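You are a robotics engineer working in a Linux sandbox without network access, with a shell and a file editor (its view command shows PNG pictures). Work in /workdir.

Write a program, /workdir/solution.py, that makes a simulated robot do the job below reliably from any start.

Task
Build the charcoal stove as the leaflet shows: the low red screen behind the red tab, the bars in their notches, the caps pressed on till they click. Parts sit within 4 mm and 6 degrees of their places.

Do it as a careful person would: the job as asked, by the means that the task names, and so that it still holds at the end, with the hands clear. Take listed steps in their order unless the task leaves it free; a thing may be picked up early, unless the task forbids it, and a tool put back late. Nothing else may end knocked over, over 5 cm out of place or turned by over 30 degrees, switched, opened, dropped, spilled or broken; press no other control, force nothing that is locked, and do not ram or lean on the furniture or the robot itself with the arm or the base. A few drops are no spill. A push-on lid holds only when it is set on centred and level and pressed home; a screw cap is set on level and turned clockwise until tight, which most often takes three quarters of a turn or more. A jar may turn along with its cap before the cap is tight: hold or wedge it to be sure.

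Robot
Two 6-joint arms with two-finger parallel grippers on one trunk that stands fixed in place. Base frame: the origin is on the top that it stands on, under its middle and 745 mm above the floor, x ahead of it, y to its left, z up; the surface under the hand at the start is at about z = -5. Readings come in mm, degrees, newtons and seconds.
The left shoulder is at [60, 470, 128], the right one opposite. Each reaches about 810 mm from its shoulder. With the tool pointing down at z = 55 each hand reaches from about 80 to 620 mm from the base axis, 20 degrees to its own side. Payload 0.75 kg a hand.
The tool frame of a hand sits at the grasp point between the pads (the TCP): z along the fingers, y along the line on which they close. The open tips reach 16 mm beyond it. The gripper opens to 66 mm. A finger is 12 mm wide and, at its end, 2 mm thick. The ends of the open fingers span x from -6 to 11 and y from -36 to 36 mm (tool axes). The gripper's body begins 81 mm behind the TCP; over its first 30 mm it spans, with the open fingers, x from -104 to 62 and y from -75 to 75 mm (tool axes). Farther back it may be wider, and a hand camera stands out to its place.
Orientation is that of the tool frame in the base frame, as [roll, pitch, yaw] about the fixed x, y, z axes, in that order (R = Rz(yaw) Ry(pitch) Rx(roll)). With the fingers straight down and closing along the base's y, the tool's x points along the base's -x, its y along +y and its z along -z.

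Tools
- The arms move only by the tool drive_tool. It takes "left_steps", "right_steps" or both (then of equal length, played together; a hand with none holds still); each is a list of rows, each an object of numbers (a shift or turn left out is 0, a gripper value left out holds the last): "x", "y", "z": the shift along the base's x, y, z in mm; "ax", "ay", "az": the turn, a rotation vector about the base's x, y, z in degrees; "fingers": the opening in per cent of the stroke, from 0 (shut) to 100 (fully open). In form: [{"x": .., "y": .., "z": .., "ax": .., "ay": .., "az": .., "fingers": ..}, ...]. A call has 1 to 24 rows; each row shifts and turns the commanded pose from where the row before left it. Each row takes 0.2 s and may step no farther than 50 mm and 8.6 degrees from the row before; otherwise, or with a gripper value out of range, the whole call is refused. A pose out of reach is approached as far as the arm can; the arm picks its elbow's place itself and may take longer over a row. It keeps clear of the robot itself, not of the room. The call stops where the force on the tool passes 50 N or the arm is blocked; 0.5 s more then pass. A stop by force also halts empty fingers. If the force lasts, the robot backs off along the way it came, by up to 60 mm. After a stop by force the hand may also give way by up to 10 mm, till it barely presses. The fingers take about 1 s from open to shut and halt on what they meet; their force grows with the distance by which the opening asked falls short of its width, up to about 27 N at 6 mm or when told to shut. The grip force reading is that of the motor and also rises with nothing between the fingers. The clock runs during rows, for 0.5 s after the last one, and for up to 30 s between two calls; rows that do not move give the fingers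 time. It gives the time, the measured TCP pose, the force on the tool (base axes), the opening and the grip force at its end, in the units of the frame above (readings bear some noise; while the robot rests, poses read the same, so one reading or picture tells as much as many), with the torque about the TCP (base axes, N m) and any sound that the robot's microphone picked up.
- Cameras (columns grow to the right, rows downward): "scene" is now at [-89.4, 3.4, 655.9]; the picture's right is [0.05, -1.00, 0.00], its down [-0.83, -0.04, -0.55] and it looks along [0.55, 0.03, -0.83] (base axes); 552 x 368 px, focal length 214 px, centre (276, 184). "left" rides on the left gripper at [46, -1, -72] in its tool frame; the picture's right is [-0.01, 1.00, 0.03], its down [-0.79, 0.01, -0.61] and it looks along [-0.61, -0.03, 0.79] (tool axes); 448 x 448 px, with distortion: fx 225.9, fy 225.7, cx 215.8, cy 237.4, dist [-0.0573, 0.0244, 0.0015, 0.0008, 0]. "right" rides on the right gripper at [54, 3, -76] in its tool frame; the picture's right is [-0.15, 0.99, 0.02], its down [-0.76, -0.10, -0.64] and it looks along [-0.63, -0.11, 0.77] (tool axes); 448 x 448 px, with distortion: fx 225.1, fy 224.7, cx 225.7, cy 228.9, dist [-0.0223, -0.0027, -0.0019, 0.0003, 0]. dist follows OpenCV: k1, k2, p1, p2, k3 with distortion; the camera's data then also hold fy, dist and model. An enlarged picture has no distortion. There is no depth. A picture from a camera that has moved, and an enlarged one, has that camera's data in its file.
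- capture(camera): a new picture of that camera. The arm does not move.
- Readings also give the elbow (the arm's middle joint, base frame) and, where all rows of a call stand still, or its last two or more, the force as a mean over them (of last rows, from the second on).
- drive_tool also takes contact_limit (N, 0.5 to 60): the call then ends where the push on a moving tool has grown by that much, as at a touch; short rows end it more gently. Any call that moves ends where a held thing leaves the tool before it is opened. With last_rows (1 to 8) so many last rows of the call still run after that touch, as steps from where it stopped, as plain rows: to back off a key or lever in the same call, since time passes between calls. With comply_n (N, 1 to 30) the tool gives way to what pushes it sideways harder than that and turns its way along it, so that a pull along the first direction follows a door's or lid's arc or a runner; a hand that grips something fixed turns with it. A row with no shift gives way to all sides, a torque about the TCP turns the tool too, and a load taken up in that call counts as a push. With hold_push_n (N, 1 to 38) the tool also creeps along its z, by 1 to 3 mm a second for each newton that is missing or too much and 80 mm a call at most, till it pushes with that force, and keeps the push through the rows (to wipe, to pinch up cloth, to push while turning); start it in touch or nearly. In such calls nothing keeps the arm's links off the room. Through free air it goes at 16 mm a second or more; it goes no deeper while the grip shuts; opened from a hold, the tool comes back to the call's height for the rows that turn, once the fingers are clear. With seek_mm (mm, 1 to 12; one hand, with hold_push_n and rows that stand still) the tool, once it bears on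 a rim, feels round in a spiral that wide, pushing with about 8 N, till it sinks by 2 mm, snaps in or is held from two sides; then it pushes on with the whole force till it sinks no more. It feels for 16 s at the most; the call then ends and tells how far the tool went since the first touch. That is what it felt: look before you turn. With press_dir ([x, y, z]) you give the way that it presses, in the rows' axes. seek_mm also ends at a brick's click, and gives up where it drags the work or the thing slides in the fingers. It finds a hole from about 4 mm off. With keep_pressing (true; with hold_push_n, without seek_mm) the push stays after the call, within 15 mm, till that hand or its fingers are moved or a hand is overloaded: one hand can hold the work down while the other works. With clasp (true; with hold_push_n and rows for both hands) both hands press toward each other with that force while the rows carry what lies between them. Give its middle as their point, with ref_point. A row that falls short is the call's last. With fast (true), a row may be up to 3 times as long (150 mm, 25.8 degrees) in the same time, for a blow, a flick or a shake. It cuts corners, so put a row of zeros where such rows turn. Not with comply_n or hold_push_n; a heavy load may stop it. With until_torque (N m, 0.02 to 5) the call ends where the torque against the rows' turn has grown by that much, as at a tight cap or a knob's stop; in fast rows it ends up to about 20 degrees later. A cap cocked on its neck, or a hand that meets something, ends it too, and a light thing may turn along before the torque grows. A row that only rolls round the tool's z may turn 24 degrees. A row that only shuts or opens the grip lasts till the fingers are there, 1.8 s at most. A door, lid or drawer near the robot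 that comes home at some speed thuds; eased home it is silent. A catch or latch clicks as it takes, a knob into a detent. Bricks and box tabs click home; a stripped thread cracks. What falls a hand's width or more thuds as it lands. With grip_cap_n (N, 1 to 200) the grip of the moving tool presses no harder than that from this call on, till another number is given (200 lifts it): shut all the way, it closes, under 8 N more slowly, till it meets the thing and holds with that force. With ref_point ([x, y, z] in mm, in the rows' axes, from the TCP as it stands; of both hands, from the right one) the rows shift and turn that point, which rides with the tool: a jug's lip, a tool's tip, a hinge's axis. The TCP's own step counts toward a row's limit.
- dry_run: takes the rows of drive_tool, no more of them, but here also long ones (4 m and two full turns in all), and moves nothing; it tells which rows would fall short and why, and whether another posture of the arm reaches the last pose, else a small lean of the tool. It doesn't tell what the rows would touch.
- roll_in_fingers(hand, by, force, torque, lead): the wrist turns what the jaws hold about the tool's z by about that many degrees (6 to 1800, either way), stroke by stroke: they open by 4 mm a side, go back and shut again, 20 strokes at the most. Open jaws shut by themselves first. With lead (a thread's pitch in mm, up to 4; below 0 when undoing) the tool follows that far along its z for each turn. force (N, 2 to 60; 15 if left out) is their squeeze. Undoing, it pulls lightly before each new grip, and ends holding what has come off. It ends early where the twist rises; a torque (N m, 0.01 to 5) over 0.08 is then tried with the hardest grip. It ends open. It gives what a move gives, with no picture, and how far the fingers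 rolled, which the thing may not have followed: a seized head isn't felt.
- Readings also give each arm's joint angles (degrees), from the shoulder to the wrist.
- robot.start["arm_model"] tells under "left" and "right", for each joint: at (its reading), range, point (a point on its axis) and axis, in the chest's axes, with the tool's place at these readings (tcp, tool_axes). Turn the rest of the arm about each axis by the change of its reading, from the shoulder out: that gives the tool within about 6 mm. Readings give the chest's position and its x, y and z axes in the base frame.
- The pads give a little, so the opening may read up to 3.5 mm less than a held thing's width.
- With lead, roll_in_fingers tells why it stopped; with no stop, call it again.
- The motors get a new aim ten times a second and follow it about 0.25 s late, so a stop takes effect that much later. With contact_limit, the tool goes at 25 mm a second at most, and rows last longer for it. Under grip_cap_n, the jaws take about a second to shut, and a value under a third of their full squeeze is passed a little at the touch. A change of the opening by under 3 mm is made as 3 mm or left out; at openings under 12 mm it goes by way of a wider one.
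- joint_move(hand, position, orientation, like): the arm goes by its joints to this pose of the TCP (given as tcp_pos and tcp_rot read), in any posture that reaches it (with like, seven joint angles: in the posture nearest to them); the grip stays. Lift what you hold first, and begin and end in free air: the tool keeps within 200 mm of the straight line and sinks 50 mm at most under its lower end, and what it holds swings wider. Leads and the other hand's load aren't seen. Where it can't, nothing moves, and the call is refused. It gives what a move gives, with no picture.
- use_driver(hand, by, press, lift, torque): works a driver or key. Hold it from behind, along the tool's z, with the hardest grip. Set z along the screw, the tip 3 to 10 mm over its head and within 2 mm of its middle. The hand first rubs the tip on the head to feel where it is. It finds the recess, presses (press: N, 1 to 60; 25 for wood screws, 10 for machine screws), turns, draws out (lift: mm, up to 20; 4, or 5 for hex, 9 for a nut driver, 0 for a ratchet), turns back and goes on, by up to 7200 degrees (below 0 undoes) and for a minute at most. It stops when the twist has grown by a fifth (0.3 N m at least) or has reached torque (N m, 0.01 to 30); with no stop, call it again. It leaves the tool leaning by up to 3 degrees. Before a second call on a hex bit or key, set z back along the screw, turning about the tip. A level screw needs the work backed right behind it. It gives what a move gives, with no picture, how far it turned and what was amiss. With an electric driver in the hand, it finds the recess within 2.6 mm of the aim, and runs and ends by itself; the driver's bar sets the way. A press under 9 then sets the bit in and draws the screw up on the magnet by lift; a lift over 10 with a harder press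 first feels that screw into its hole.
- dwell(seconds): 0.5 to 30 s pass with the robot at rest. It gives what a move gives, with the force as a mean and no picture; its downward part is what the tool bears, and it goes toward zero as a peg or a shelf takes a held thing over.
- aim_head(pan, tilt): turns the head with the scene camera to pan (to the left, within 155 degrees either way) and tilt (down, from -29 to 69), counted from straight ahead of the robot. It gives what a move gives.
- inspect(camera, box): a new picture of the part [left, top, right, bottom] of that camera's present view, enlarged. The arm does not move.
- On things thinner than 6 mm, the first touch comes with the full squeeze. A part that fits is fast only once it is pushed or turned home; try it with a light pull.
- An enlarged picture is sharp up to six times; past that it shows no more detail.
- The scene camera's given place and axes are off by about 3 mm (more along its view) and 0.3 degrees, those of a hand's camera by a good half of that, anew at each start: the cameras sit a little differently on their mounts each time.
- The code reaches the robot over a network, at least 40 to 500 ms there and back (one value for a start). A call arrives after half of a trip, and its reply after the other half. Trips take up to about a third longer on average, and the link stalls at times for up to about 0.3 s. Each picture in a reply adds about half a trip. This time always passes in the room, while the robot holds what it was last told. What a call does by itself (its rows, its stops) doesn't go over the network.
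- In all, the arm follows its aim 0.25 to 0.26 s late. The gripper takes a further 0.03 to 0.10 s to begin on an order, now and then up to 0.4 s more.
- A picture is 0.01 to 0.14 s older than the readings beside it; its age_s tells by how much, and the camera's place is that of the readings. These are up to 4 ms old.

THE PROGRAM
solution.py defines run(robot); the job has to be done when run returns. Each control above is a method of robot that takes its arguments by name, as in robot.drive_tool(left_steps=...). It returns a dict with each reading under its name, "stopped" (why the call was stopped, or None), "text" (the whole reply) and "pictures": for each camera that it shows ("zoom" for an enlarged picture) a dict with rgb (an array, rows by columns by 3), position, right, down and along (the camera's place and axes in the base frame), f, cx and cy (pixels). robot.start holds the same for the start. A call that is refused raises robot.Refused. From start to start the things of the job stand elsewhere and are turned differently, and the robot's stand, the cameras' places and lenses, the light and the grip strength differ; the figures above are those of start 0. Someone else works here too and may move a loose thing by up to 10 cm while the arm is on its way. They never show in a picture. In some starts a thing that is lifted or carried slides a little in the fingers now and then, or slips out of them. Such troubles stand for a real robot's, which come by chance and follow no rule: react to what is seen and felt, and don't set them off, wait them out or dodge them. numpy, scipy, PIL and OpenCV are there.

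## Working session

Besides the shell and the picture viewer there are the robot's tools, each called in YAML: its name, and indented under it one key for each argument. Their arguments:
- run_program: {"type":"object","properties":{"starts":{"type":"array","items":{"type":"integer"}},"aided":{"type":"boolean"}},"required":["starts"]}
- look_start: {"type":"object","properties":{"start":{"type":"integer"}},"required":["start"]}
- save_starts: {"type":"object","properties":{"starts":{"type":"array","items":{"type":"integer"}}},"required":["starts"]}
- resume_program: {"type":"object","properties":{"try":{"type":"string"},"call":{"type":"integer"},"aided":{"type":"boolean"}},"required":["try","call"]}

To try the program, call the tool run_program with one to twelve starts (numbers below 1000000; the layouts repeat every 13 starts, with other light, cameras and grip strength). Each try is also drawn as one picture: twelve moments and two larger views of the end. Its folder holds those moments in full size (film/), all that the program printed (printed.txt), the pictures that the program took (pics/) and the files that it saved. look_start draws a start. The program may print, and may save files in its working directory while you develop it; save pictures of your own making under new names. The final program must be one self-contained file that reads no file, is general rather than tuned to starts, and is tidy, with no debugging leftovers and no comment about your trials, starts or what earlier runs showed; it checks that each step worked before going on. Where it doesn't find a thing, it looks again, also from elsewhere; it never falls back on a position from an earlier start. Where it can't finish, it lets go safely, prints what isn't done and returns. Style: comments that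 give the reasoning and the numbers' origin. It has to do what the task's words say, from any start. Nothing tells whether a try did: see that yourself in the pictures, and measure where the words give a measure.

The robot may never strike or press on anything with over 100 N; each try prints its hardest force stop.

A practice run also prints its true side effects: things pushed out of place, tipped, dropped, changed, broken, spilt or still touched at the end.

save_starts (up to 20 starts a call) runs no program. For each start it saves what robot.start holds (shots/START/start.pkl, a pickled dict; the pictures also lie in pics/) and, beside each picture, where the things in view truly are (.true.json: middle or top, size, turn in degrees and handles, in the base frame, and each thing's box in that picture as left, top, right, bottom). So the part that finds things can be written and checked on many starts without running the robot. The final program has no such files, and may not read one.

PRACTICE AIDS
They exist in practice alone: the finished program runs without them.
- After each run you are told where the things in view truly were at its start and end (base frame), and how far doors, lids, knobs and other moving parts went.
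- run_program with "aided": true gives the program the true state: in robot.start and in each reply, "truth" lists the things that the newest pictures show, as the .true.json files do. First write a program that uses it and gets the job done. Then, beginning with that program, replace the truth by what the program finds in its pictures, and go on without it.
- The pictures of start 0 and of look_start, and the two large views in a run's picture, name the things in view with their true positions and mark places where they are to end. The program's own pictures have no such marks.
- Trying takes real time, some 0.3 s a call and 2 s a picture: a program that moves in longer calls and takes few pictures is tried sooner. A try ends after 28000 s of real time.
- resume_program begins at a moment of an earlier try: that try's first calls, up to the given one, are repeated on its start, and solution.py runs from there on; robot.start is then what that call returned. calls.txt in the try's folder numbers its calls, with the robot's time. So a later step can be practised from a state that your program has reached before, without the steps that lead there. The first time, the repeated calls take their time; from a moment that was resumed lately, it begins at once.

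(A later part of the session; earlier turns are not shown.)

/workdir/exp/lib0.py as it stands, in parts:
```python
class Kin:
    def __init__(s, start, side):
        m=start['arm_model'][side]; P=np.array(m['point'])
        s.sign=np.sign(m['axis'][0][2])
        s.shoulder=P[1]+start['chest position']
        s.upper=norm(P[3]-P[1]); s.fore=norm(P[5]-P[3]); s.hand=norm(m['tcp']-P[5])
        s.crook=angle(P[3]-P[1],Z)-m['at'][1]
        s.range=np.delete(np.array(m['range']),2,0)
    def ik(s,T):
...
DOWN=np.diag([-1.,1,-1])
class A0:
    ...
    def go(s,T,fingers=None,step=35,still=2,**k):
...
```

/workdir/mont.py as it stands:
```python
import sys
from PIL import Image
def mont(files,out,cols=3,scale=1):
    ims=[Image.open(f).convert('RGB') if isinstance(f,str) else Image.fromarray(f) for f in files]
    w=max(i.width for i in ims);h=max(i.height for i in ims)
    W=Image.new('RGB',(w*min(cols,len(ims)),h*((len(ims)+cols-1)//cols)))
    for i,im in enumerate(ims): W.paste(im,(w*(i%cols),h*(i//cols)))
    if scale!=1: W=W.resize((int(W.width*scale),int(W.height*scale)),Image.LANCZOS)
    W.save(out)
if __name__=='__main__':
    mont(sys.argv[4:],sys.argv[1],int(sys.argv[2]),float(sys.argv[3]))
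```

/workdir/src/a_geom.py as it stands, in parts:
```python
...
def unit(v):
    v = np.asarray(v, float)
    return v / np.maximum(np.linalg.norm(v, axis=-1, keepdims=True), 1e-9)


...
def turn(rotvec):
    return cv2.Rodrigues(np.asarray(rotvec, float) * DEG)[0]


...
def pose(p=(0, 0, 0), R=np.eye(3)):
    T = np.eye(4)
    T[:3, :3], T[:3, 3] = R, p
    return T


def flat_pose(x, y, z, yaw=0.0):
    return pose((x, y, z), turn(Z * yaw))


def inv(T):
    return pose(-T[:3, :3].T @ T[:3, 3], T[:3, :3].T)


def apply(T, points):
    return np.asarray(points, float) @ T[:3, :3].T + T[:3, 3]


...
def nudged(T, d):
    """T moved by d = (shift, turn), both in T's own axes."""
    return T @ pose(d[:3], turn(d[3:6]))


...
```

View /workdir/m1.png

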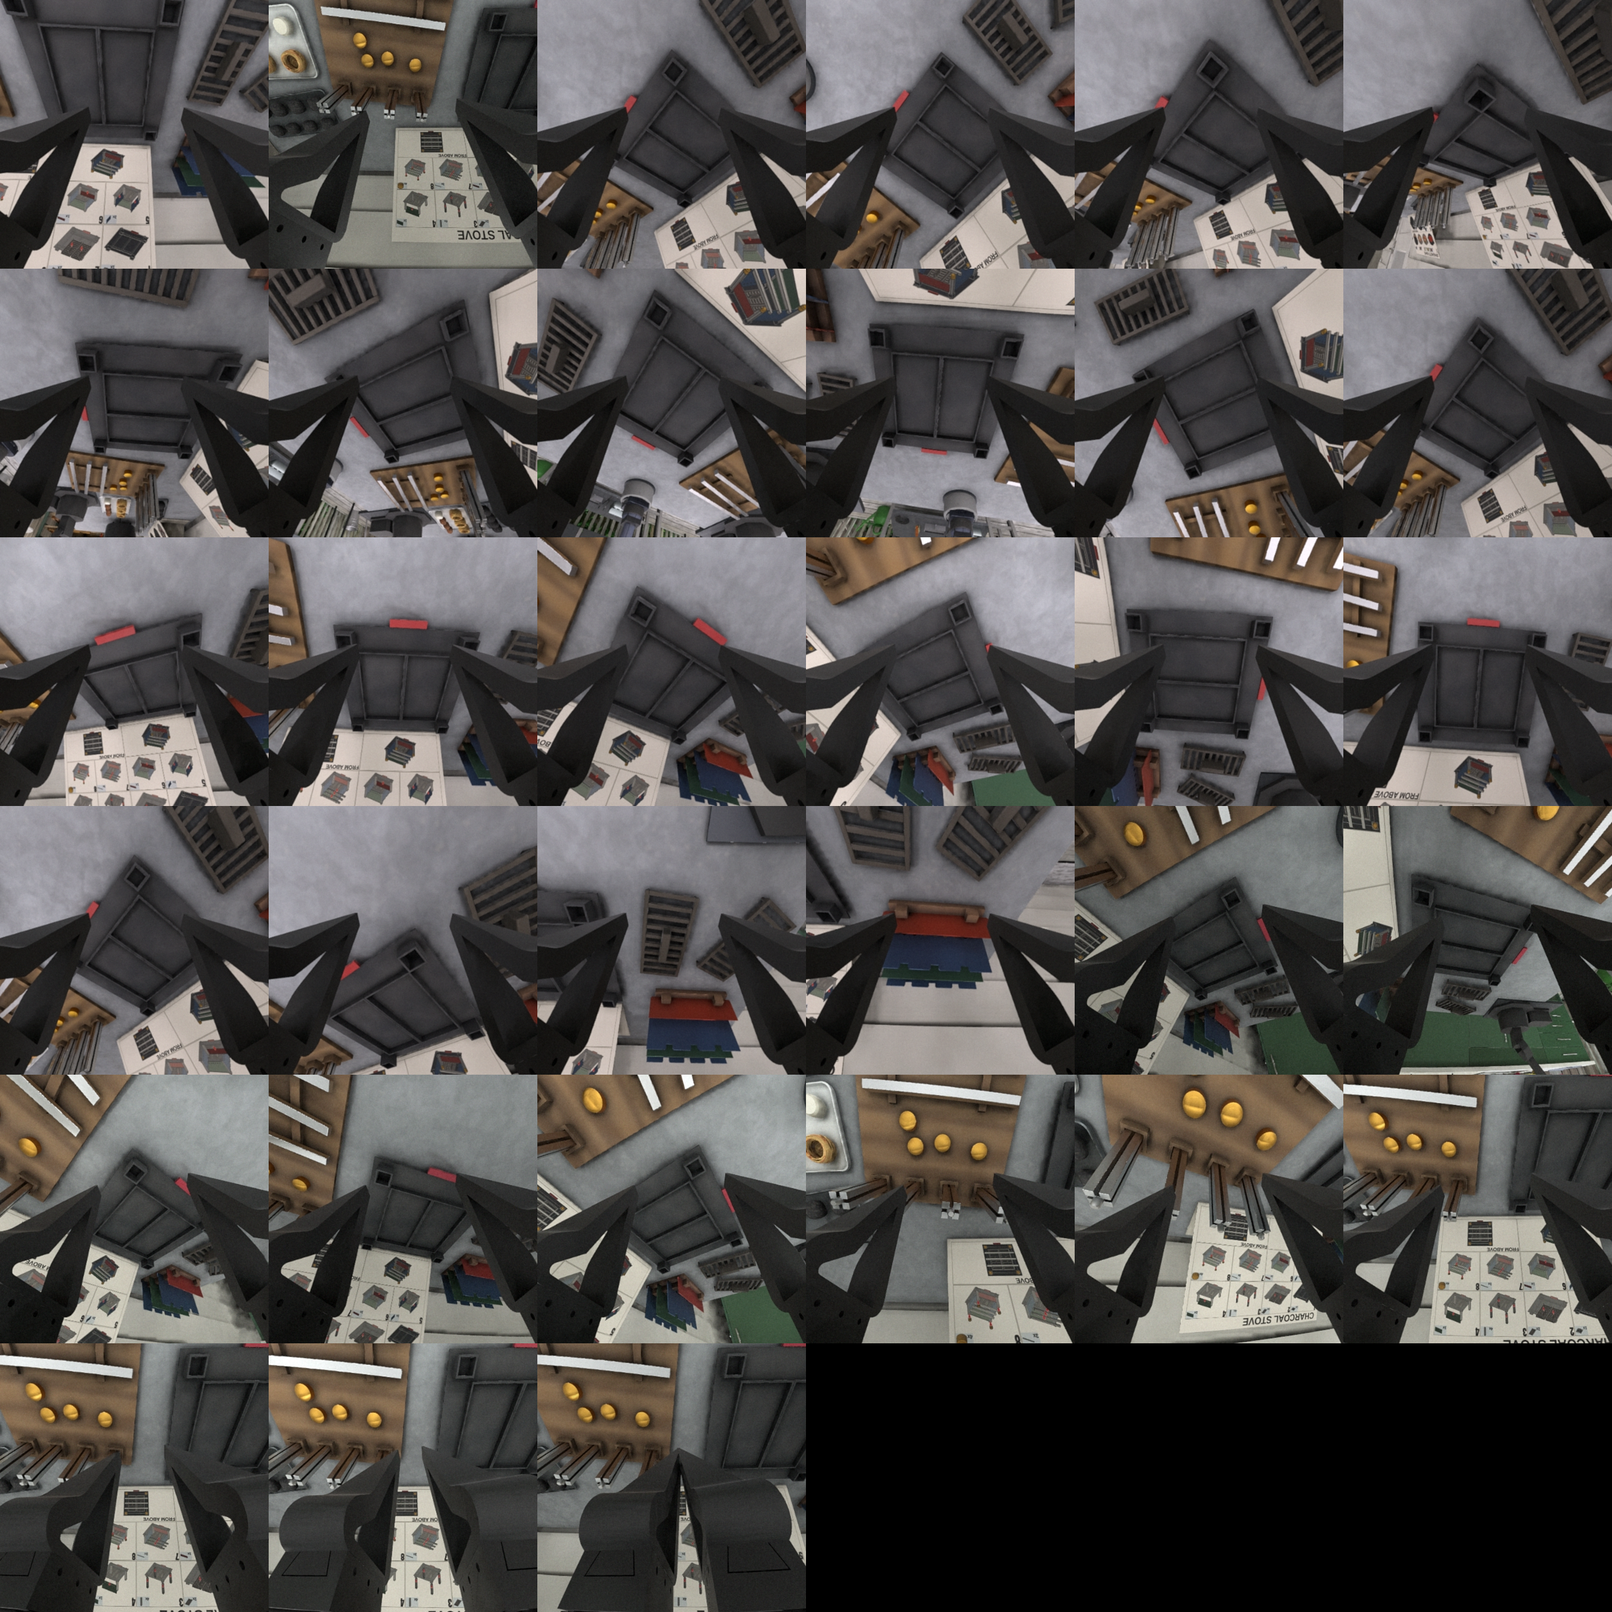

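View /workdir/m2.png

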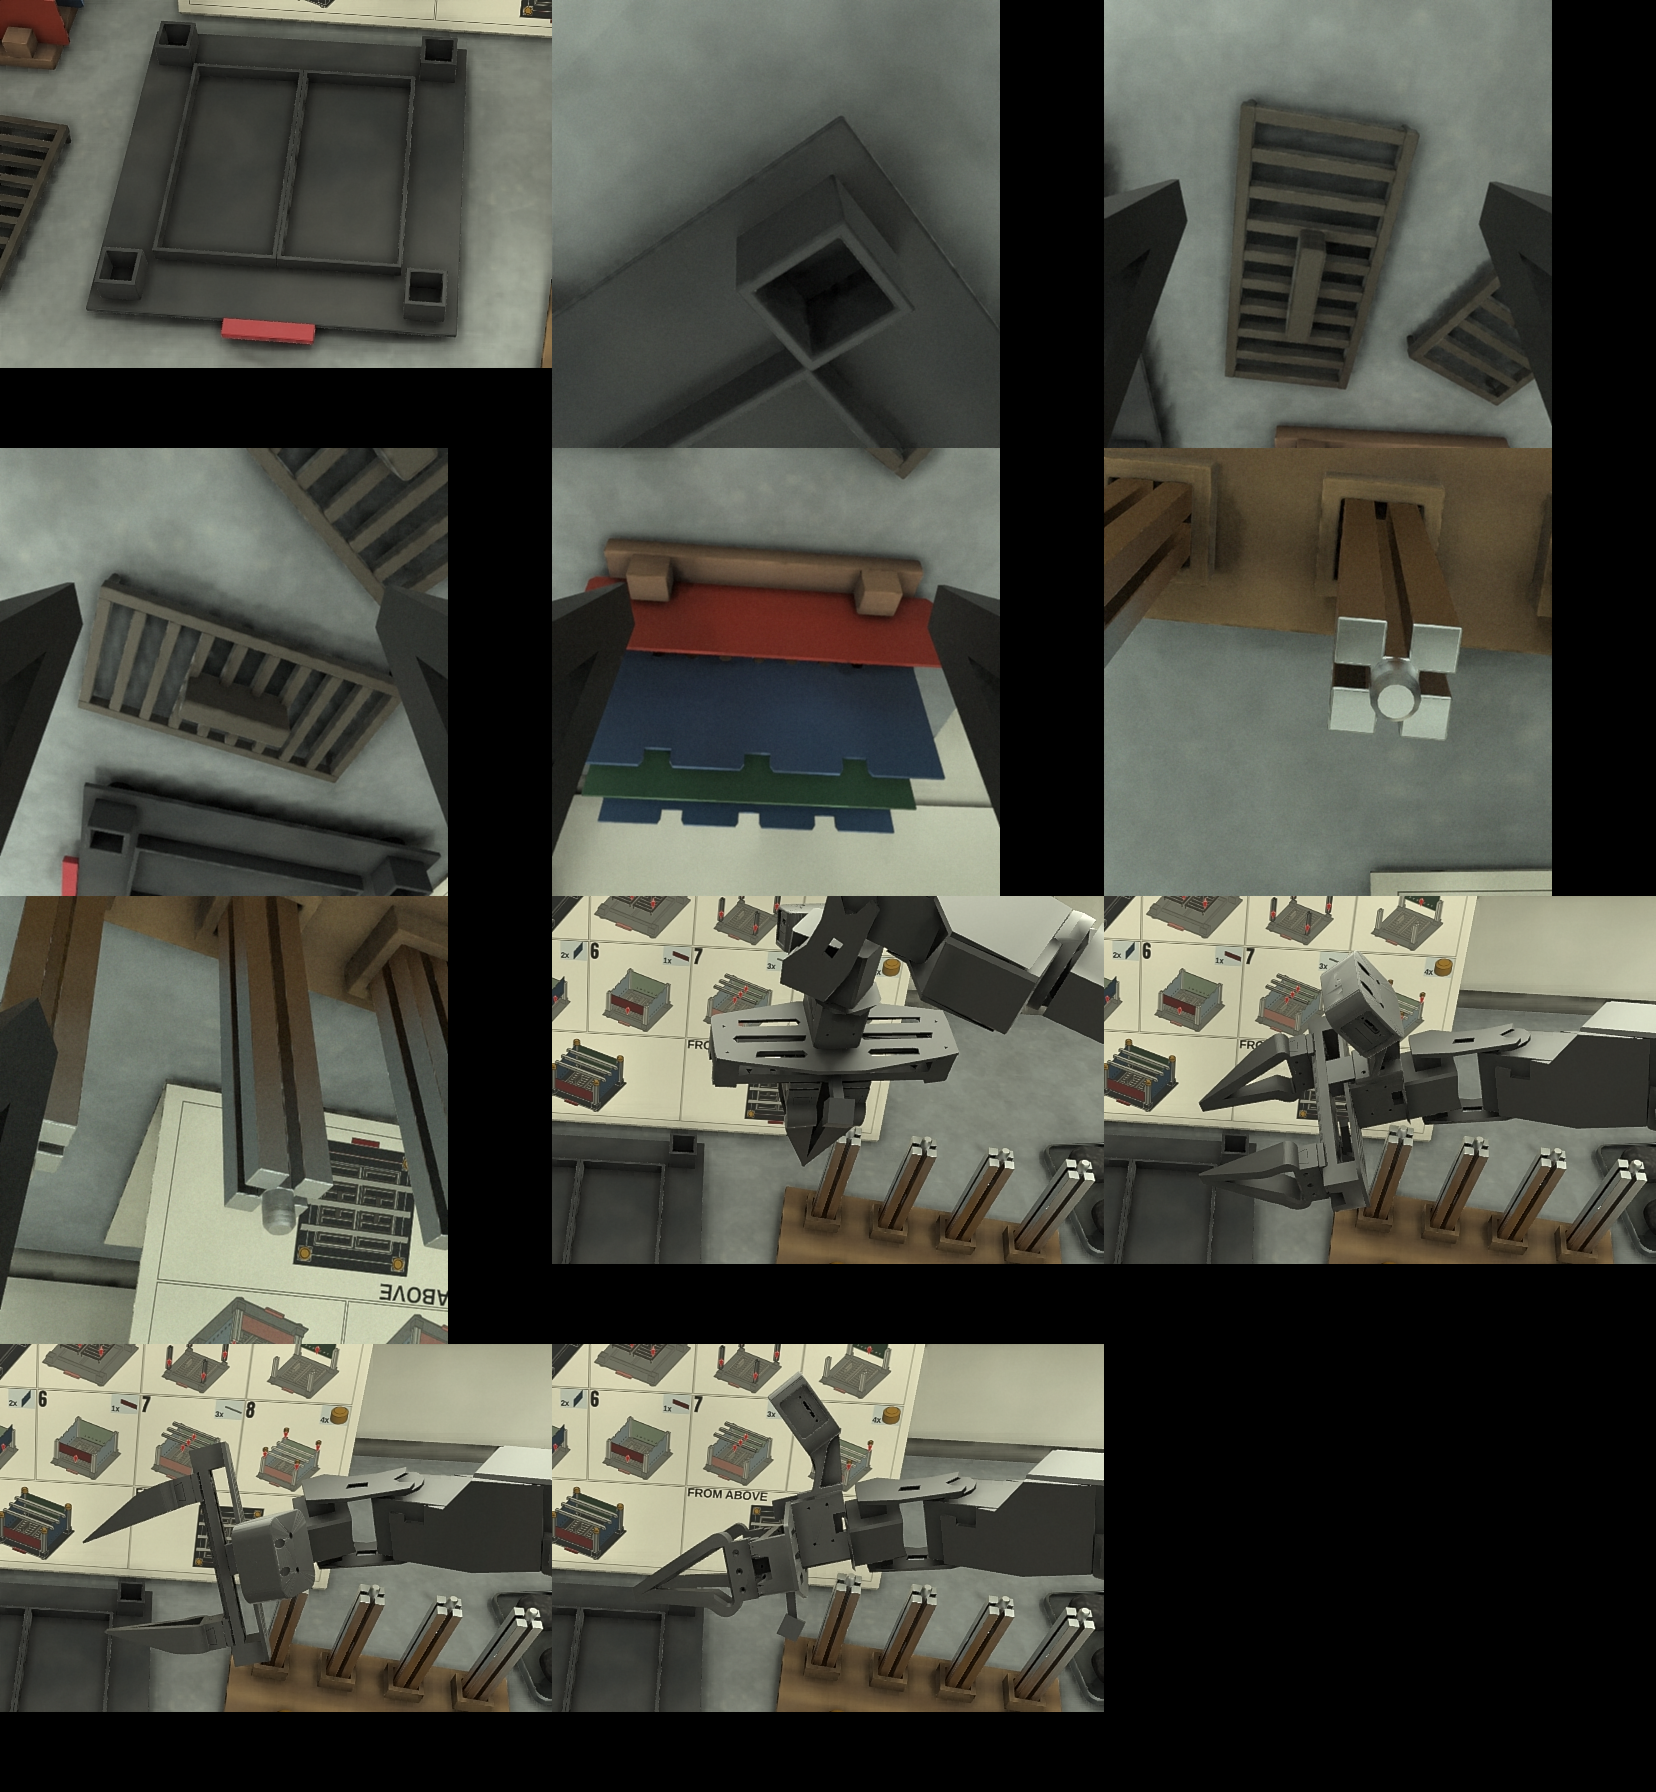

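```bash
cd /workdir; ls . runs
```

```text
.:
exp
m1.png
m2.png
mont.py
pics
runs
shots
solution.py
src
start0

runs:
002_start0
003_start13
004_start0
```

```bash
cd /workdir
cat > exp/offline.py <<'E'
# offline geometry measuring tools
import pickle,sys
exec(open('/workdir/src/a_geom.py').read()); exec(open('/workdir/exp/lib0.py').read())
sys.path.insert(0,'/workdir')
from mont import mont
np.set_printoptions(precision=2,suppress=True,linewidth=170)
class V:
    def __init__(s,p):
        rgb=p['rgb']; s.f=p['f']; s.c=np.array([p['cx'],p['cy']])-.5
        if 'dist' in p:
            K=np.array([[p['f'],0,s.c[0]],[0,p['fy'],s.c[1]],[0,0,1]]); K2=K.copy(); K2[1,1]=p['f']
            rgb=cv2.undistort(rgb,K,np.array(p['dist'],float),None,K2)
        s.rgb=rgb; s.img=np.log(rgb.astype(np.float32)+25)
        R=np.array([p['right'],p['down'],p['along']]).T; U,_,Vt=np.linalg.svd(R)
        s.T=pose(p['position'],U@Vt); s.T0=s.T.copy(); s.free=np.ones(rgb.shape[:2],bool)
    def proj(s,P,T=None):
        c=apply(inv(s.T if T is None else T),P); return s.c+s.f*c[...,:2]/np.maximum(c[...,2:],1)
    def ray(s,uv): return unit(s.T[:3,:3]@np.r_[(np.array(uv)-s.c)/s.f,1])
    def ground(s,uv,z):
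        d=s.ray(uv); return s.T[:3,3]+d*(z-s.T[2,3])/d[2]
def box(x0,x1,y0,y1,z0,z1): return [[min(x0,x1),min(y0,y1),z0],[max(x0,x1),max(y0,y1),z1]]
def inside(B,P): return ((P[:,None]>B[None,:,0])&(P[:,None]<B[None,:,1])).all(2).any(1)
def edge_index(B,step=2.):
    idx=[];fr=[];ax=[]
    for i,b in enumerate(B):
        for a in range(3):
            u,v=(a+1)%3,(a+2)%3; n=int((b[1,a]-b[0,a])/step)
            if n<1: continue
            for su in (0,1):
                for sv in (0,1):
                    f=np.zeros((n,3)); f[:,a]=(np.arange(n)+.5)/n; f[:,u]=su; f[:,v]=sv
                    P=b[0]+f*(b[1]-b[0]); E=np.eye(3)*.05
                    k=sum(inside(B,P+p*E[u]+q*E[v]).astype(int) for p in(-1,1) for q in(-1,1))
                    f=f[k==1]; idx+=[i]*len(f); fr+=list(f); ax+=[a]*len(f)
    return np.array(idx),np.array(fr),np.eye(3)[ax]
def hidden(B,P,eye):
    d=eye-P; d=np.where(abs(d)<1e-6,1e-6,d)
    a=(B[None,:,0]+.05-P[:,None])/d[:,None]; b=(B[None,:,1]-.05-P[:,None])/d[:,None]
    lo=np.minimum(a,b).max(2); hi=np.maximum(a,b).min(2)
    return ((hi>lo)&(hi>0)&(lo<1)).any(1)
def profiles(v,uv,n,R):
    d=np.arange(-R-1,R+1.01,.5); t=n[:,::-1]*[1,-1]
    acc=0
    for a in (-1.5,-.5,.5,1.5):
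        g=(uv[:,None]+d[None,:,None]*n[:,None]+a*t[:,None]).astype(np.float32)
        acc=acc+cv2.remap(v.img,g[...,0],g[...,1],cv2.INTER_CUBIC,borderMode=cv2.BORDER_REPLICATE)/4
    g=np.sqrt(((acc[:,2:]-acc[:,:-2])**2).mean(2)); d=d[1:-1]
    l,m,r=g[:,:-2],g[:,1:-1],g[:,2:]
    pk=(m>l)&(m>=r)
    pos=d[1:-1]+.5*np.where(pk,.5*(l-r)/np.minimum(l-2*m+r,-1e-9),0)
    return pos,np.where(pk,m*m/(m*m+.04**2),0)
def fit(model,x,sd,views,sched,step=2.,x0=None):
    """model(x)-> list over views of (camT, boxes, bodyT)"""
    x=np.array(x,float); x0=x.copy() if x0 is None else x0; sd=np.array(sd,float)
    for R,sigs in sched:
        M=model(x); S=[]
        for v,(C,B,T) in zip(views,M):
            i,f,t=edge_index(B,step); P=B[i,0]+f*(B[i,1]-B[i,0])
            uv=v.proj(apply(T,P),C); tt=v.proj(apply(T,P+t),C)-uv
            h,w=v.free.shape; k=(uv>3).all(1)&(uv[:,0]<w-4)&(uv[:,1]<h-4)&~hidden(B,P,apply(inv(T),C[:3,3]))
            k[k]=v.free[uv[k,1].astype(int),uv[k,0].astype(int)]
            n=unit(tt[k])[:,::-1]*[1,-1]
            S.append((i[k],f[k],uv[k],n,*profiles(v,uv[k],n,R)))
        def res(x):
            return np.concatenate([((v.proj(apply(T,B[s[0],0]+s[1]*(B[s[0],1]-B[s[0],0])),C)-s[2])*s[3]).sum(1) for v,(C,B,T),s in zip(views,model(x),S)])
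        J=np.array([res(x+e*sd*1e-3)*1e3 for e in np.eye(len(x))]).T
        pos=np.concatenate([s[4] for s in S]); st=np.concatenate([s[5] for s in S]); dz=np.zeros(len(x)); z0=(x-x0)/sd
        for sg in sigs:
            for it in range(4):
                w=st*np.exp(-.5*((pos-(J@dz)[:,None])/sg)**2); W=w.sum(1); tg=(w*pos).sum(1)/(W+1e-9); W=W/(W+.15)
                H=(J.T*W)@J/sg**2+np.eye(len(x))
                dz=np.linalg.solve(H,(J.T*W)@tg/sg**2-z0)
        x=x+dz*sd
    return x,W.mean(),np.sqrt(np.diag(np.linalg.inv(H)))*sd
def draw(v,C,B,T,z=2,gain=1.6,step=2.):
    im=cv2.resize(np.clip(v.rgb*gain,0,255).astype(np.uint8),None,fx=z,fy=z,interpolation=cv2.INTER_CUBIC)
    i,f,t=edge_index(B,step); P=B[i,0]+f*(B[i,1]-B[i,0]); P=P[~hidden(B,P,apply(inv(T),C[:3,3]))]
    for u in ((v.proj(apply(T,P),C)+.5)*z-.5).round().astype(int):
        if 0<=u[0]<im.shape[1] and 0<=u[1]<im.shape[0]: im[u[1],u[0]]=(0,255,0)
    return im
E
cat > exp/t1.py <<'E'
exec(open('/workdir/exp/offline.py').read())
D=pickle.load(open('/workdir/runs/004_start0/data.pkl','rb')); data=D['data']
for i,d in enumerate(data): print(i,d['cam'],d['tag'],d['pic']['f'],end='; ')
v=V(data[1]['pic'])
print()
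for uv,z in [((87,308),7),((456,335),7),((467,50),7),((121,266),28),((426,288),28),((177,34),28),((439,51),28),((155,248),17),((402,265),17),((414,78),17),((195,65),17),((222,318),10),((315,325),10),((314,338),10)]:
    print(uv,v.ground(uv,z))
cv2.imwrite('/workdir/m1.png',np.hstack([cv2.resize(np.clip(data[i]['pic']['rgb'][...,::-1]*2.2,0,255).astype(np.uint8),None,fx=1.8,fy=1.8,interpolation=cv2.INTER_CUBIC) for i in (20,23)]))
E
python3 exp/t1.py
```

```text
0 scene  214.4; 1 scene base 1038.1; 2 left cal 225.9; 3 left cal 225.9; 4 left cal 225.9; 5 left cal 225.9; 6 left cal 225.9; 7 left cal 225.9; 8 left cal 225.9; 9 left cal 225.9; 10 left cal 225.9; 11 left cal 225.9; 12 left cal 225.9; 13 left cal 225.9; 14 left cal 225.9; 15 left cal 225.9; 16 left cal 225.9; 17 left cal 225.9; 18 left cal 225.9; 19 left  225.9; 20 left  770.3; 21 left  225.9; 22 left  438.0; 23 left  439.7; 24 left  225.9; 25 left  439.7; 26 right cal 225.1; 27 right cal 225.1; 28 right cal 225.1; 29 right cal 225.1; 30 right cal 225.1; 31 right  225.1; 32 right  912.6; 33 right  225.1; 34 right  667.5; 35 right fingers 225.1; 36 right fingers 225.1; 37 right fingers 225.1; 38 right fingers 225.1; 39 scene  788.9; 40 scene  788.9; 41 scene  788.9; 42 scene  788.9; 
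(87, 308) [224.97 212.98   7.  ]
(456, 335) [216.64 -42.56   7.  ]
(467, 50) [471.91 -51.49   7.  ]
(121, 266) [247.68 189.15  28.  ]
(426, 288) [240.64 -20.72  28.  ]
(177, 34) [459.53 182.13  28.  ]
(439, 51) [451.66 -27.58  28.  ]
(155, 248) [269.11 170.95  17.  ]
(402, 265) [263.71  -4.06  17.  ]
(414, 78) [432.28  -8.65  17.  ]
(195, 65) [437.31 166.05  17.  ]
(222, 318) [220.36 118.01  10.  ]
(315, 325) [218.12  53.88  10.  ]
(314, 338) [208.43  53.83  10.  ]
```

View /workdir/m1.png

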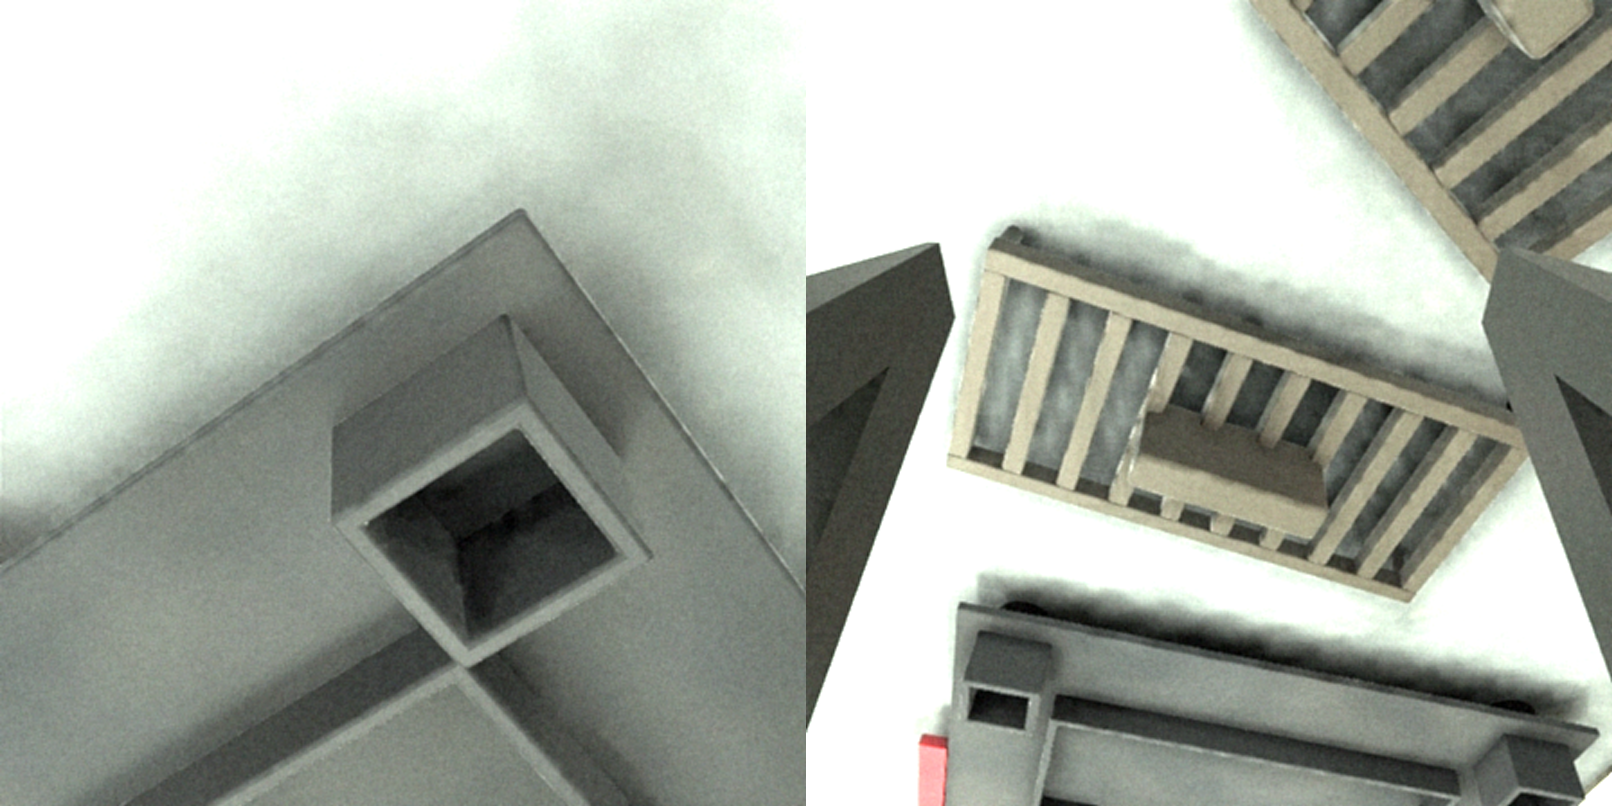

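```bash
cd /workdir; cat >> exp/offline.py <<'E'
def omaps(v,sig):
    im=cv2.GaussianBlur(v.img,(0,0),.8); gx=cv2.Sobel(im,-1,1,0)/8; gy=cv2.Sobel(im,-1,0,1)/8
    a=cv2.GaussianBlur((gx*gx-gy*gy).mean(2),(0,0),.7); b=cv2.GaussianBlur((2*gx*gy).mean(2),(0,0),.7); m=np.hypot(a,b)
    th=np.arctan2(b,a); s=m/(m+.02**2)*v.free
    return np.array([cv2.GaussianBlur((s*np.exp(5*(np.cos(th-2*np.pi*k/12)-1))).astype(np.float32),(0,0),sig) for k in range(12)])
def search(model,x,sd,v,step=5.):
    x=np.array(x,float); C,B,T=model(x)[0]; i,f,t=edge_index(B,step); P=B[i,0]+f*(B[i,1]-B[i,0]); k=~hidden(B,P,apply(inv(T),C[:3,3])); P=P[k]; t=t[k]
    def px(x):
        C,_,T=model(x)[0]; return v.proj(apply(T,P),C)
    uv=px(x); tt=v.proj(apply(T,P+t),C)-uv; o=np.round((np.arctan2(tt[:,1],tt[:,0])+np.pi/2)/np.pi*12).astype(int)%12
    J=np.array([(px(x+e*sd*1e-3)-uv)*1e3 for e in np.eye(len(x))]); rng=np.random.default_rng(0); Zs=rng.normal(size=(3000,len(x))); h,w=v.free.shape
    for sig,jit in ((4,.3),(3,.15),(2,.08),(1.2,.04),(1,0)):
        G=omaps(v,sig); U=(uv+np.tensordot(Zs,J,1)+.5).astype(int)
        sc=G[o,U[...,1].clip(0,h-1),U[...,0].clip(0,w-1)].mean(1); best=Zs[np.argsort(-sc)[:30]]
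        Zs=np.repeat(best,50,0)+rng.normal(size=(1500,len(x)))*jit
    return x+best[0]*sd
E
cat > exp/t2.py <<'E'
exec(open('/workdir/exp/offline.py').read())
D=pickle.load(open('/workdir/runs/004_start0/data.pkl','rb')); data=D['data']
VV=[V(d['pic']) for d in data]
for cam in ('left','right'):
    ids=[i for i,d in enumerate(data) if d['cam']==cam and 'dist' in d['pic'] and i<36]
    m=np.max([cv2.blur(VV[i].rgb.mean(2),(3,3)) for i in ids],0)<70
    m=cv2.morphologyEx(m.astype(np.uint8),cv2.MORPH_OPEN,np.ones((7,7)))
    for i in ids: VV[i].free=cv2.dilate(m,np.ones((9,9)))==0
names='plate thick pitch sout sin sh rx ry rw rh mid tabw tab0 tab1 tabz0 tabz1'.split()
g0=np.array([128,3,105,14.5,11.5,21,84,87.5,2.5,10,2.5,32,127,137,-3,3.])
def base(g):
    pl,th,p,so,si,sh,rx,ry,rw,rh,mid,tw,t0,t1,z0,z1=g
    B=[box(-pl,pl,-pl,pl,-th,0),box(-t0,-t1,-tw,tw,z0,z1),box(-rx,rx,-mid,mid,0,rh)]
    for a in(-1,1):
        B+=[box(a*rx,a*(rx-rw),-ry,ry,0,rh),box(-rx,rx,a*ry,a*(ry-rw),0,rh)]
        for b in (-1,1):
            for c in(-1,1):
                B+=[box(a*p+c*si,a*p+c*so,b*p-so,b*p+so,0,sh),box(a*p-so,a*p+so,b*p+c*si,b*p+c*so,0,sh)]
    return np.array(B)
S=[(8,(4,3,2)),(5,(2,1.3,.8)),(3,(.8,.6))]
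B=base(g0); v=VV[1]
x,q,_=fit(lambda x:[(v.T,B,flat_pose(x[0],x[1],7,x[2]))],[349,81,-1.9],[3,3,1],[v],S); print(x,q)
TB=flat_pose(x[0],x[1],7,x[2])
ids=[i for i,d in enumerate(data) if d['tag']=='cal']+[19]
sd=np.array([5,5,5,2.5,2.5,2.5])
for i in ids:
    v=VV[i]; m=lambda x:[(nudged(v.T0,x),B,TB)]
    x=search(m,np.zeros(6),sd,v); x,q,e=fit(m,x,sd*3,[v],S); v.T=nudged(v.T0,x); print(i,x,round(q,2))
VV[20].T=VV[19].T.copy()
ids2=[1,20]+ids
def m(x):
    B=base(x[:16]); return [(nudged(VV[i].T,x[16+6*k:22+6*k]),B,TB) for k,i in enumerate(ids2)]
sg=np.ones(16)*1.5; sg[2]=.001
x,q,e=fit(m,np.r_[g0,np.zeros(6*len(ids2))],np.r_[sg,np.tile([3,3,3,1,1,1],len(ids2))],[VV[i] for i in ids2],S+S[1:])
print(q); print({n:(round(a,2),round(b,2)) for n,a,b in zip(names,x.tolist(),e.tolist())}); print(x[16:22])
M=m(x)
for k,i in enumerate(ids2): VV[i].T=M[k][0]
pickle.dump((TB,{i:VV[i].T for i in ids2}),open('/workdir/exp/cams0.pkl','wb'))
mont([draw(VV[i],*M[ids2.index(i)],z=1.6) for i in (1,20,9,29)],'/workdir/m1.png',2)
E
time python3 exp/t2.py
```

```text
[348.81  81.86  -1.93] 0.7174070710341368
2 [  4.19 -14.76  13.07  -0.96   1.51  -0.36] 0.67
3 [ 0.09  6.01  6.62  2.03  2.33 -0.97] 0.68
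4 [  5.81 -14.26  12.27  -0.59   0.85  -0.3 ] 0.69
5 [  3.59 -10.96   5.36   0.81   0.94  -0.05] 0.72
6 [-0.27 -6.63  5.3   1.45  0.75 -0.84] 0.68
7 [-0.02 -5.99  5.16  1.14  0.27 -1.36] 0.71
8 [ 1.68  0.25  4.89  1.6  -0.32 -2.01] 0.67
9 [ 0.12 -2.85  7.52  0.33 -0.3  -2.22] 0.67
10 [ 1.88 -2.99  6.26  1.35  0.6  -1.29] 0.7
11 [  4.95 -15.52  13.44  -1.14   1.32  -0.45] 0.67
12 [ 1.81 -5.42  7.51 -0.22  1.91  0.65] 0.68
13 [-1.78 -3.2   9.54 -0.6   2.66  0.1 ] 0.67
14 [-9.39 -3.05 12.6  -1.37  3.62 -0.22] 0.64
15 [-3.82 -8.98 10.08 -2.75  1.51 -0.6 ] 0.68
16 [ 3.51 -7.33 10.42 -2.51 -0.23 -1.13] 0.67
17 [-1.98 -6.34  9.68 -1.47  2.72 -0.66] 0.69
18 [  4.45 -14.73  13.72  -1.01   1.49  -0.48] 0.67
26 [ -5.03 -15.61   5.55  -0.26   3.7   -2.08] 0.75
27 [ -2.64 -13.36   4.2   -1.29   4.02  -2.31] 0.76
28 [-11.61  -8.8    5.97   1.     3.89  -2.23] 0.75
29 [-12.72  -6.22   6.81   1.23   3.54  -2.88] 0.74
30 [ -4.6  -15.66   6.37  -0.37   3.66  -1.98] 0.74
19 [ 6.59 -5.7   8.61  0.62  1.19  0.45] 0.69
0.7625487134240373
{'plate': (127.75, 0.01), 'thick': (0.35, 0.06), 'pitch': (105.0, 0.0), 'sout': (13.77, 0.01), 'sin': (10.75, 0.01), 'sh': (22.8, 0.03), 'rx': (85.94, 0.01), 'ry': (87.75, 0.01), 'rw': (-0.02, 0.01), 'rh': (12.04, 0.03), 'mid': (3.36, 0.02), 'tabw': (31.29, 0.04), 'tab0': (128.37, 0.03), 'tab1': (140.5, 0.04), 'tabz0': (-4.12, 0.14), 'tabz1': (1.62, 0.06)}
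[ 1.33  4.21  3.94  0.28 -0.14  0.14]
real	0m19.011s
user	0m25.888s
sys	0m0.954s
```

View /workdir/m1.png

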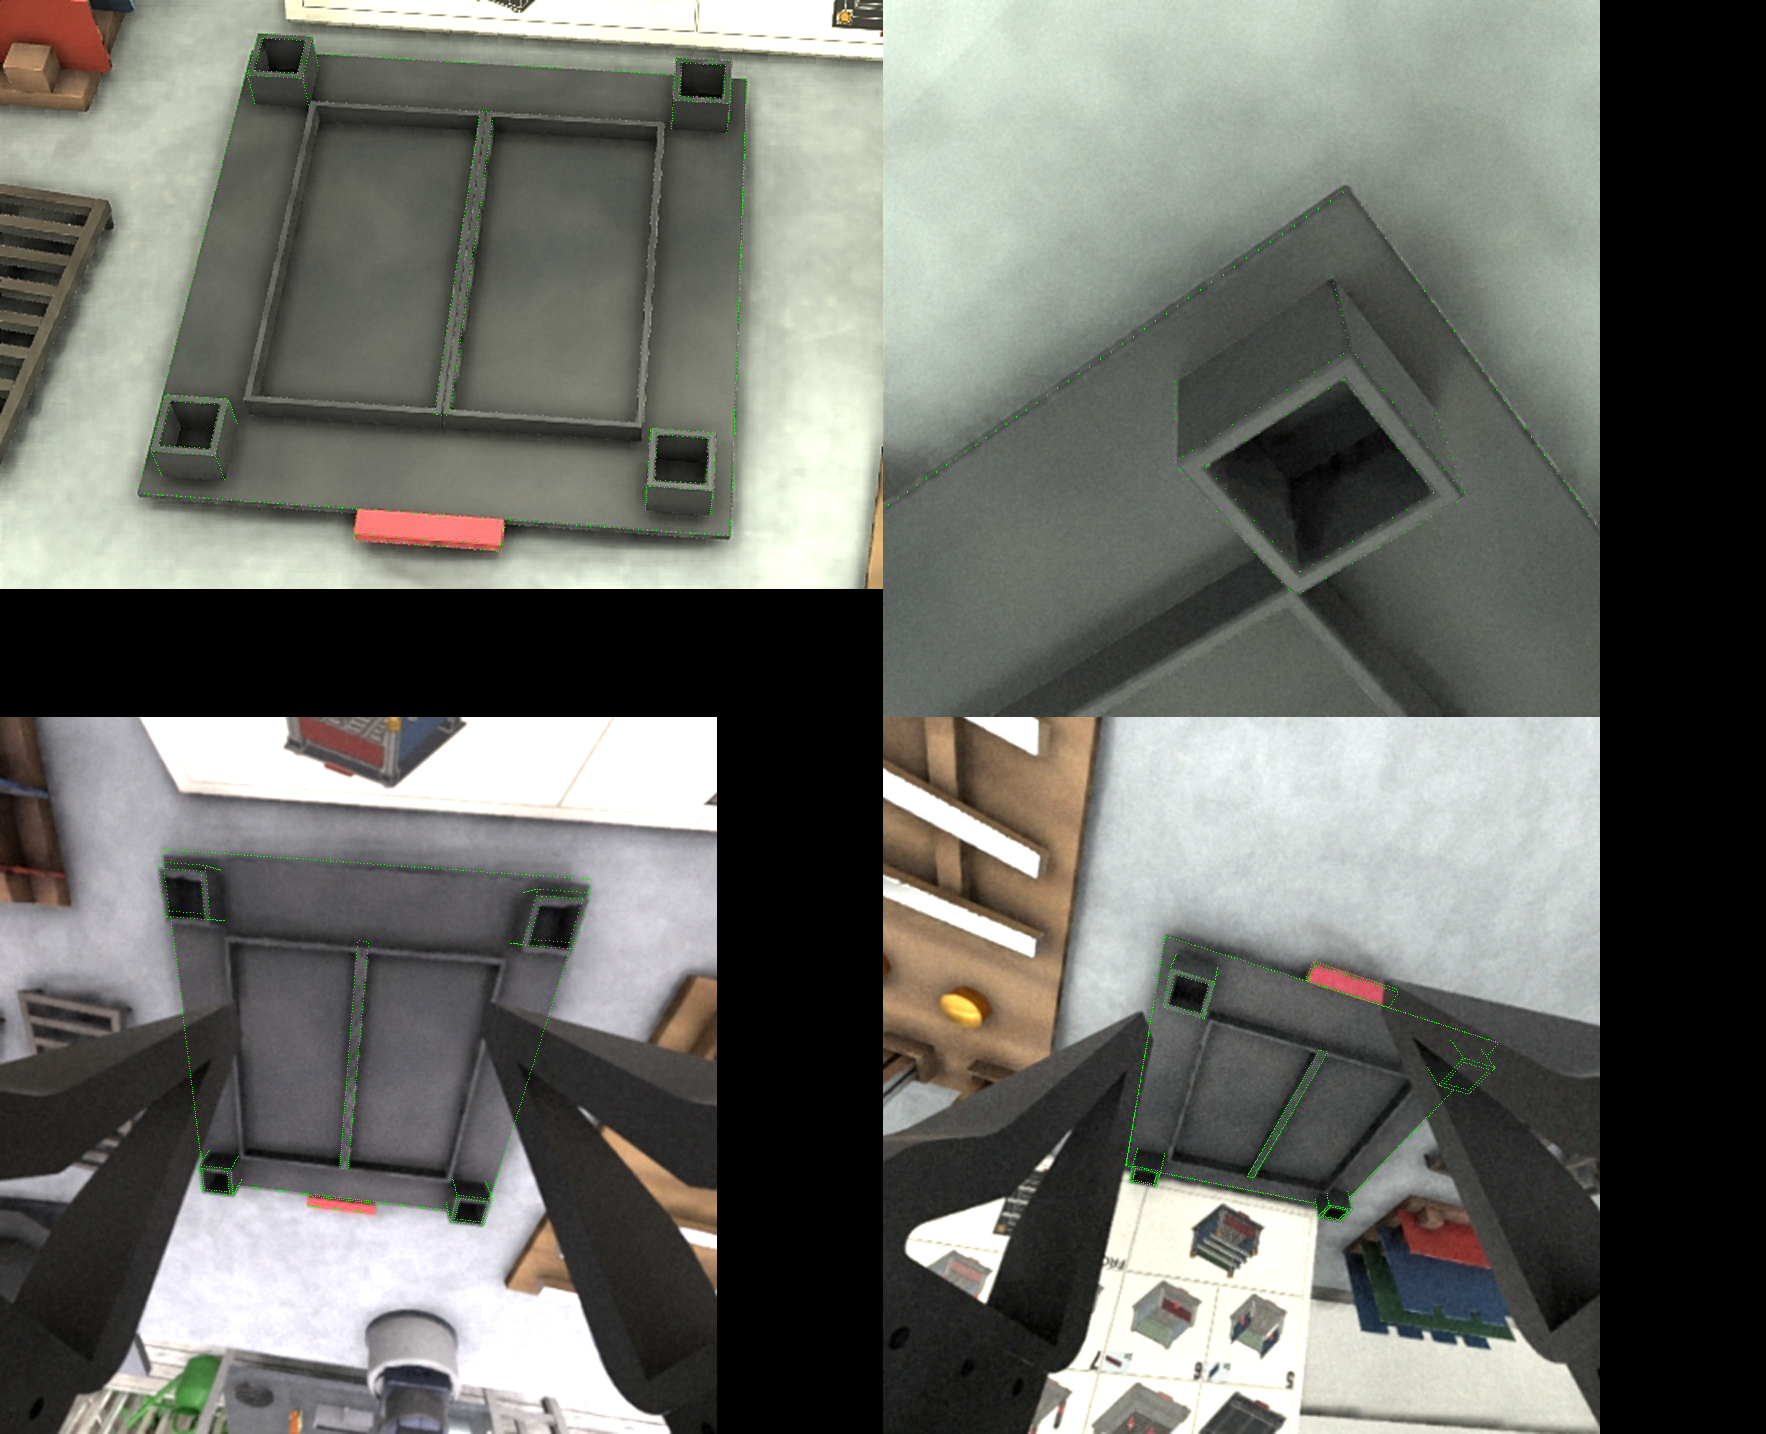

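```bash
cd /workdir; python3 - <<'E'
import json,numpy as np
np.set_printoptions(precision=2,suppress=True,linewidth=170)
A=[];Zs=[]
N=['coal grate','low screen','tall screen','grooved post','pot bar','post cap']
for i in range(13):
    t={x['name']:x for x in json.load(open(f'/workdir/shots/{i}/pics/000_scene.true.json'))['things']}
    A.append(np.concatenate([t[n]['size'] for n in N])); Zs.append(np.concatenate([t[n]['foot_top_z']+[t[n]['centre'][2]] for n in N]))
A=np.array(A);Zs=np.array(Zs); U,S,V=np.linalg.svd(A,full_matrices=False); s=U[:,0]/U[0,0]; d=V[0]*S[0]*U[0,0]
print(s.round(4).tolist()); print(d.reshape(-1,3))
z0=(Zs[:,0]+Zs[:,1]-s*d[2]+Zs[:,2]-s*d[2]/2)/3
print(z0); print((((Zs-z0[:,None])/s[:,None]).mean(0)).reshape(-1,3))
for j in range(A.shape[1]): print(round(((A[:,j]-.5)/s).max(),2),round(((A[:,j]+.5)/s).min(),2),end=' | ')
E
cat > exp/e2.py <<'E'
import pickle
def run(robot):
    L,R=A0(robot,'left'),A0(robot,'right'); data=[]; n=[0]
    def shot(a,cam,box=None,tag=''):
        r=robot.capture(camera=cam) if box is None else robot.inspect(camera=cam,box=box)
        p=list(r['pictures'].values())[0]
        data.append(dict(cam=cam,pic=p,read={k:v for k,v in a.last.items() if k!='pictures'},cmd=a.cmd,tag=tag,grp=n[0]))
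    def tiles(a,T,tag,boxes=([70,30,230,190],[218,30,378,190],[144,150,304,310])):
        if a.kin.ik(T) is None: print('no',tag,T[:3,3]); return
        a.go(T); n[0]+=1
        for b in boxes: shot(a,a.side,b,tag)
    def lp(t,d,az,el):
        R=turn(Z*az)@turn(Y*(el-72))@DOWN
        along=R@np.array([-.31,0,.95]); c=np.array(t)-d*along
        return pose(c-R@np.array([50,0,-74]),R)
    L.go(pose([230,520,300],DOWN)); R.go(pose([240,-450,300],DOWN))
    for b in ([212,147,302,223],[130,160,220,220],[150,105,240,165],[305,205,405,270],[315,148,405,208],[215,60,375,166]): shot(L,'scene',b,'scene')
    B=[349,82,7]
    for az,el,dist in [(-55,70,330),(-90,50,330),(-10,50,330),(-135,70,330),(-55,40,330)]:
        tiles(L,lp(B,dist,az,el),'base')
    L.go(pose([250,300,250],DOWN))
    tiles(L,lp([310,311,20],230,-8,70),'grate')
    tiles(L,lp([310,311,20],260,-80,55),'grate')
    L.go(pose([300,350,220],DOWN))
    tiles(L,lp([520,374,60],250,-4,45),'rack')
    tiles(L,lp([530,374,80],230,-4,70),'rack')
    tiles(L,lp([530,374,80],250,-80,60),'rack')
    L.go(pose([300,400,280],DOWN))
    L.go(pose([230,520,300],DOWN))
    R.go(pose([300,-200,260],DOWN))
    tiles(R,lp([370,-240,100],220,-9,75),'board')
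    tiles(R,lp([370,-240,70],260,-9,35),'board')
    R.go(pose([250,-250,240],DOWN))
    tiles(R,lp([260,-230,20],340,70,70),'board')
    R.go(pose([250,-100,240],DOWN))
    tiles(R,lp(B,340,60,50),'base')
    # fingers against the leaflet
    R.go(pose([400,-60,230],turn(Z*20)@turn(Y*-40)@DOWN))
    for f in (100,66,33,0):
        R.go(R.cmd,fingers=f,still=6); n[0]+=1; shot(R,'right',[0,0,448,448],tag='fingers'); shot(R,'right',[114,120,334,340],tag='fingers')
    pickle.dump(dict(start=robot.start,data=data),open('data.pkl','wb'))
E
cat src/a_geom.py exp/lib0.py exp/e2.py > solution.py
```

```text
[1.0, 0.9701, 1.0127, 0.9811, 1.0205, 0.9565, 0.9811, 0.9798, 0.9915, 0.9798, 0.9157, 0.9901, 0.8993]
[[ 78.4  162.01  39.75]
 [198.92   2.05  52.21]
 [198.92   2.05  98.98]
 [ 20.9   20.9  133.77]
 [240.17  12.39  12.39]
 [ 27.21  27.21  16.65]]
[-4.88 -6.28 -5.13 -5.84 -0.28 -1.01 -7.84 -9.14 -1.71 -8.14 -0.2  -6.35 -0.88]
[[  0.05  39.73  19.85]
 [ 12.51  64.88  38.62]
 [ 12.43 111.74  61.97]
 [ 10.46 144.32  77.12]
 [ 18.75  31.2   24.98]
 [ 10.46  27.11  18.75]]
78.28 78.39 | 161.88 162.11 | 39.69 39.84 | 198.96 199.15 | 1.67 2.45 | 52.05 52.43 | 198.96 199.15 | 1.67 2.45 | 98.83 99.24 | 20.89 20.92 | 20.89 20.92 | 133.78 133.8 | 240.03 240.36 | 12.5 12.56 | 12.5 12.56 | 27.05 27.15 | 27.05 27.15 | 16.67 16.82 | 
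```

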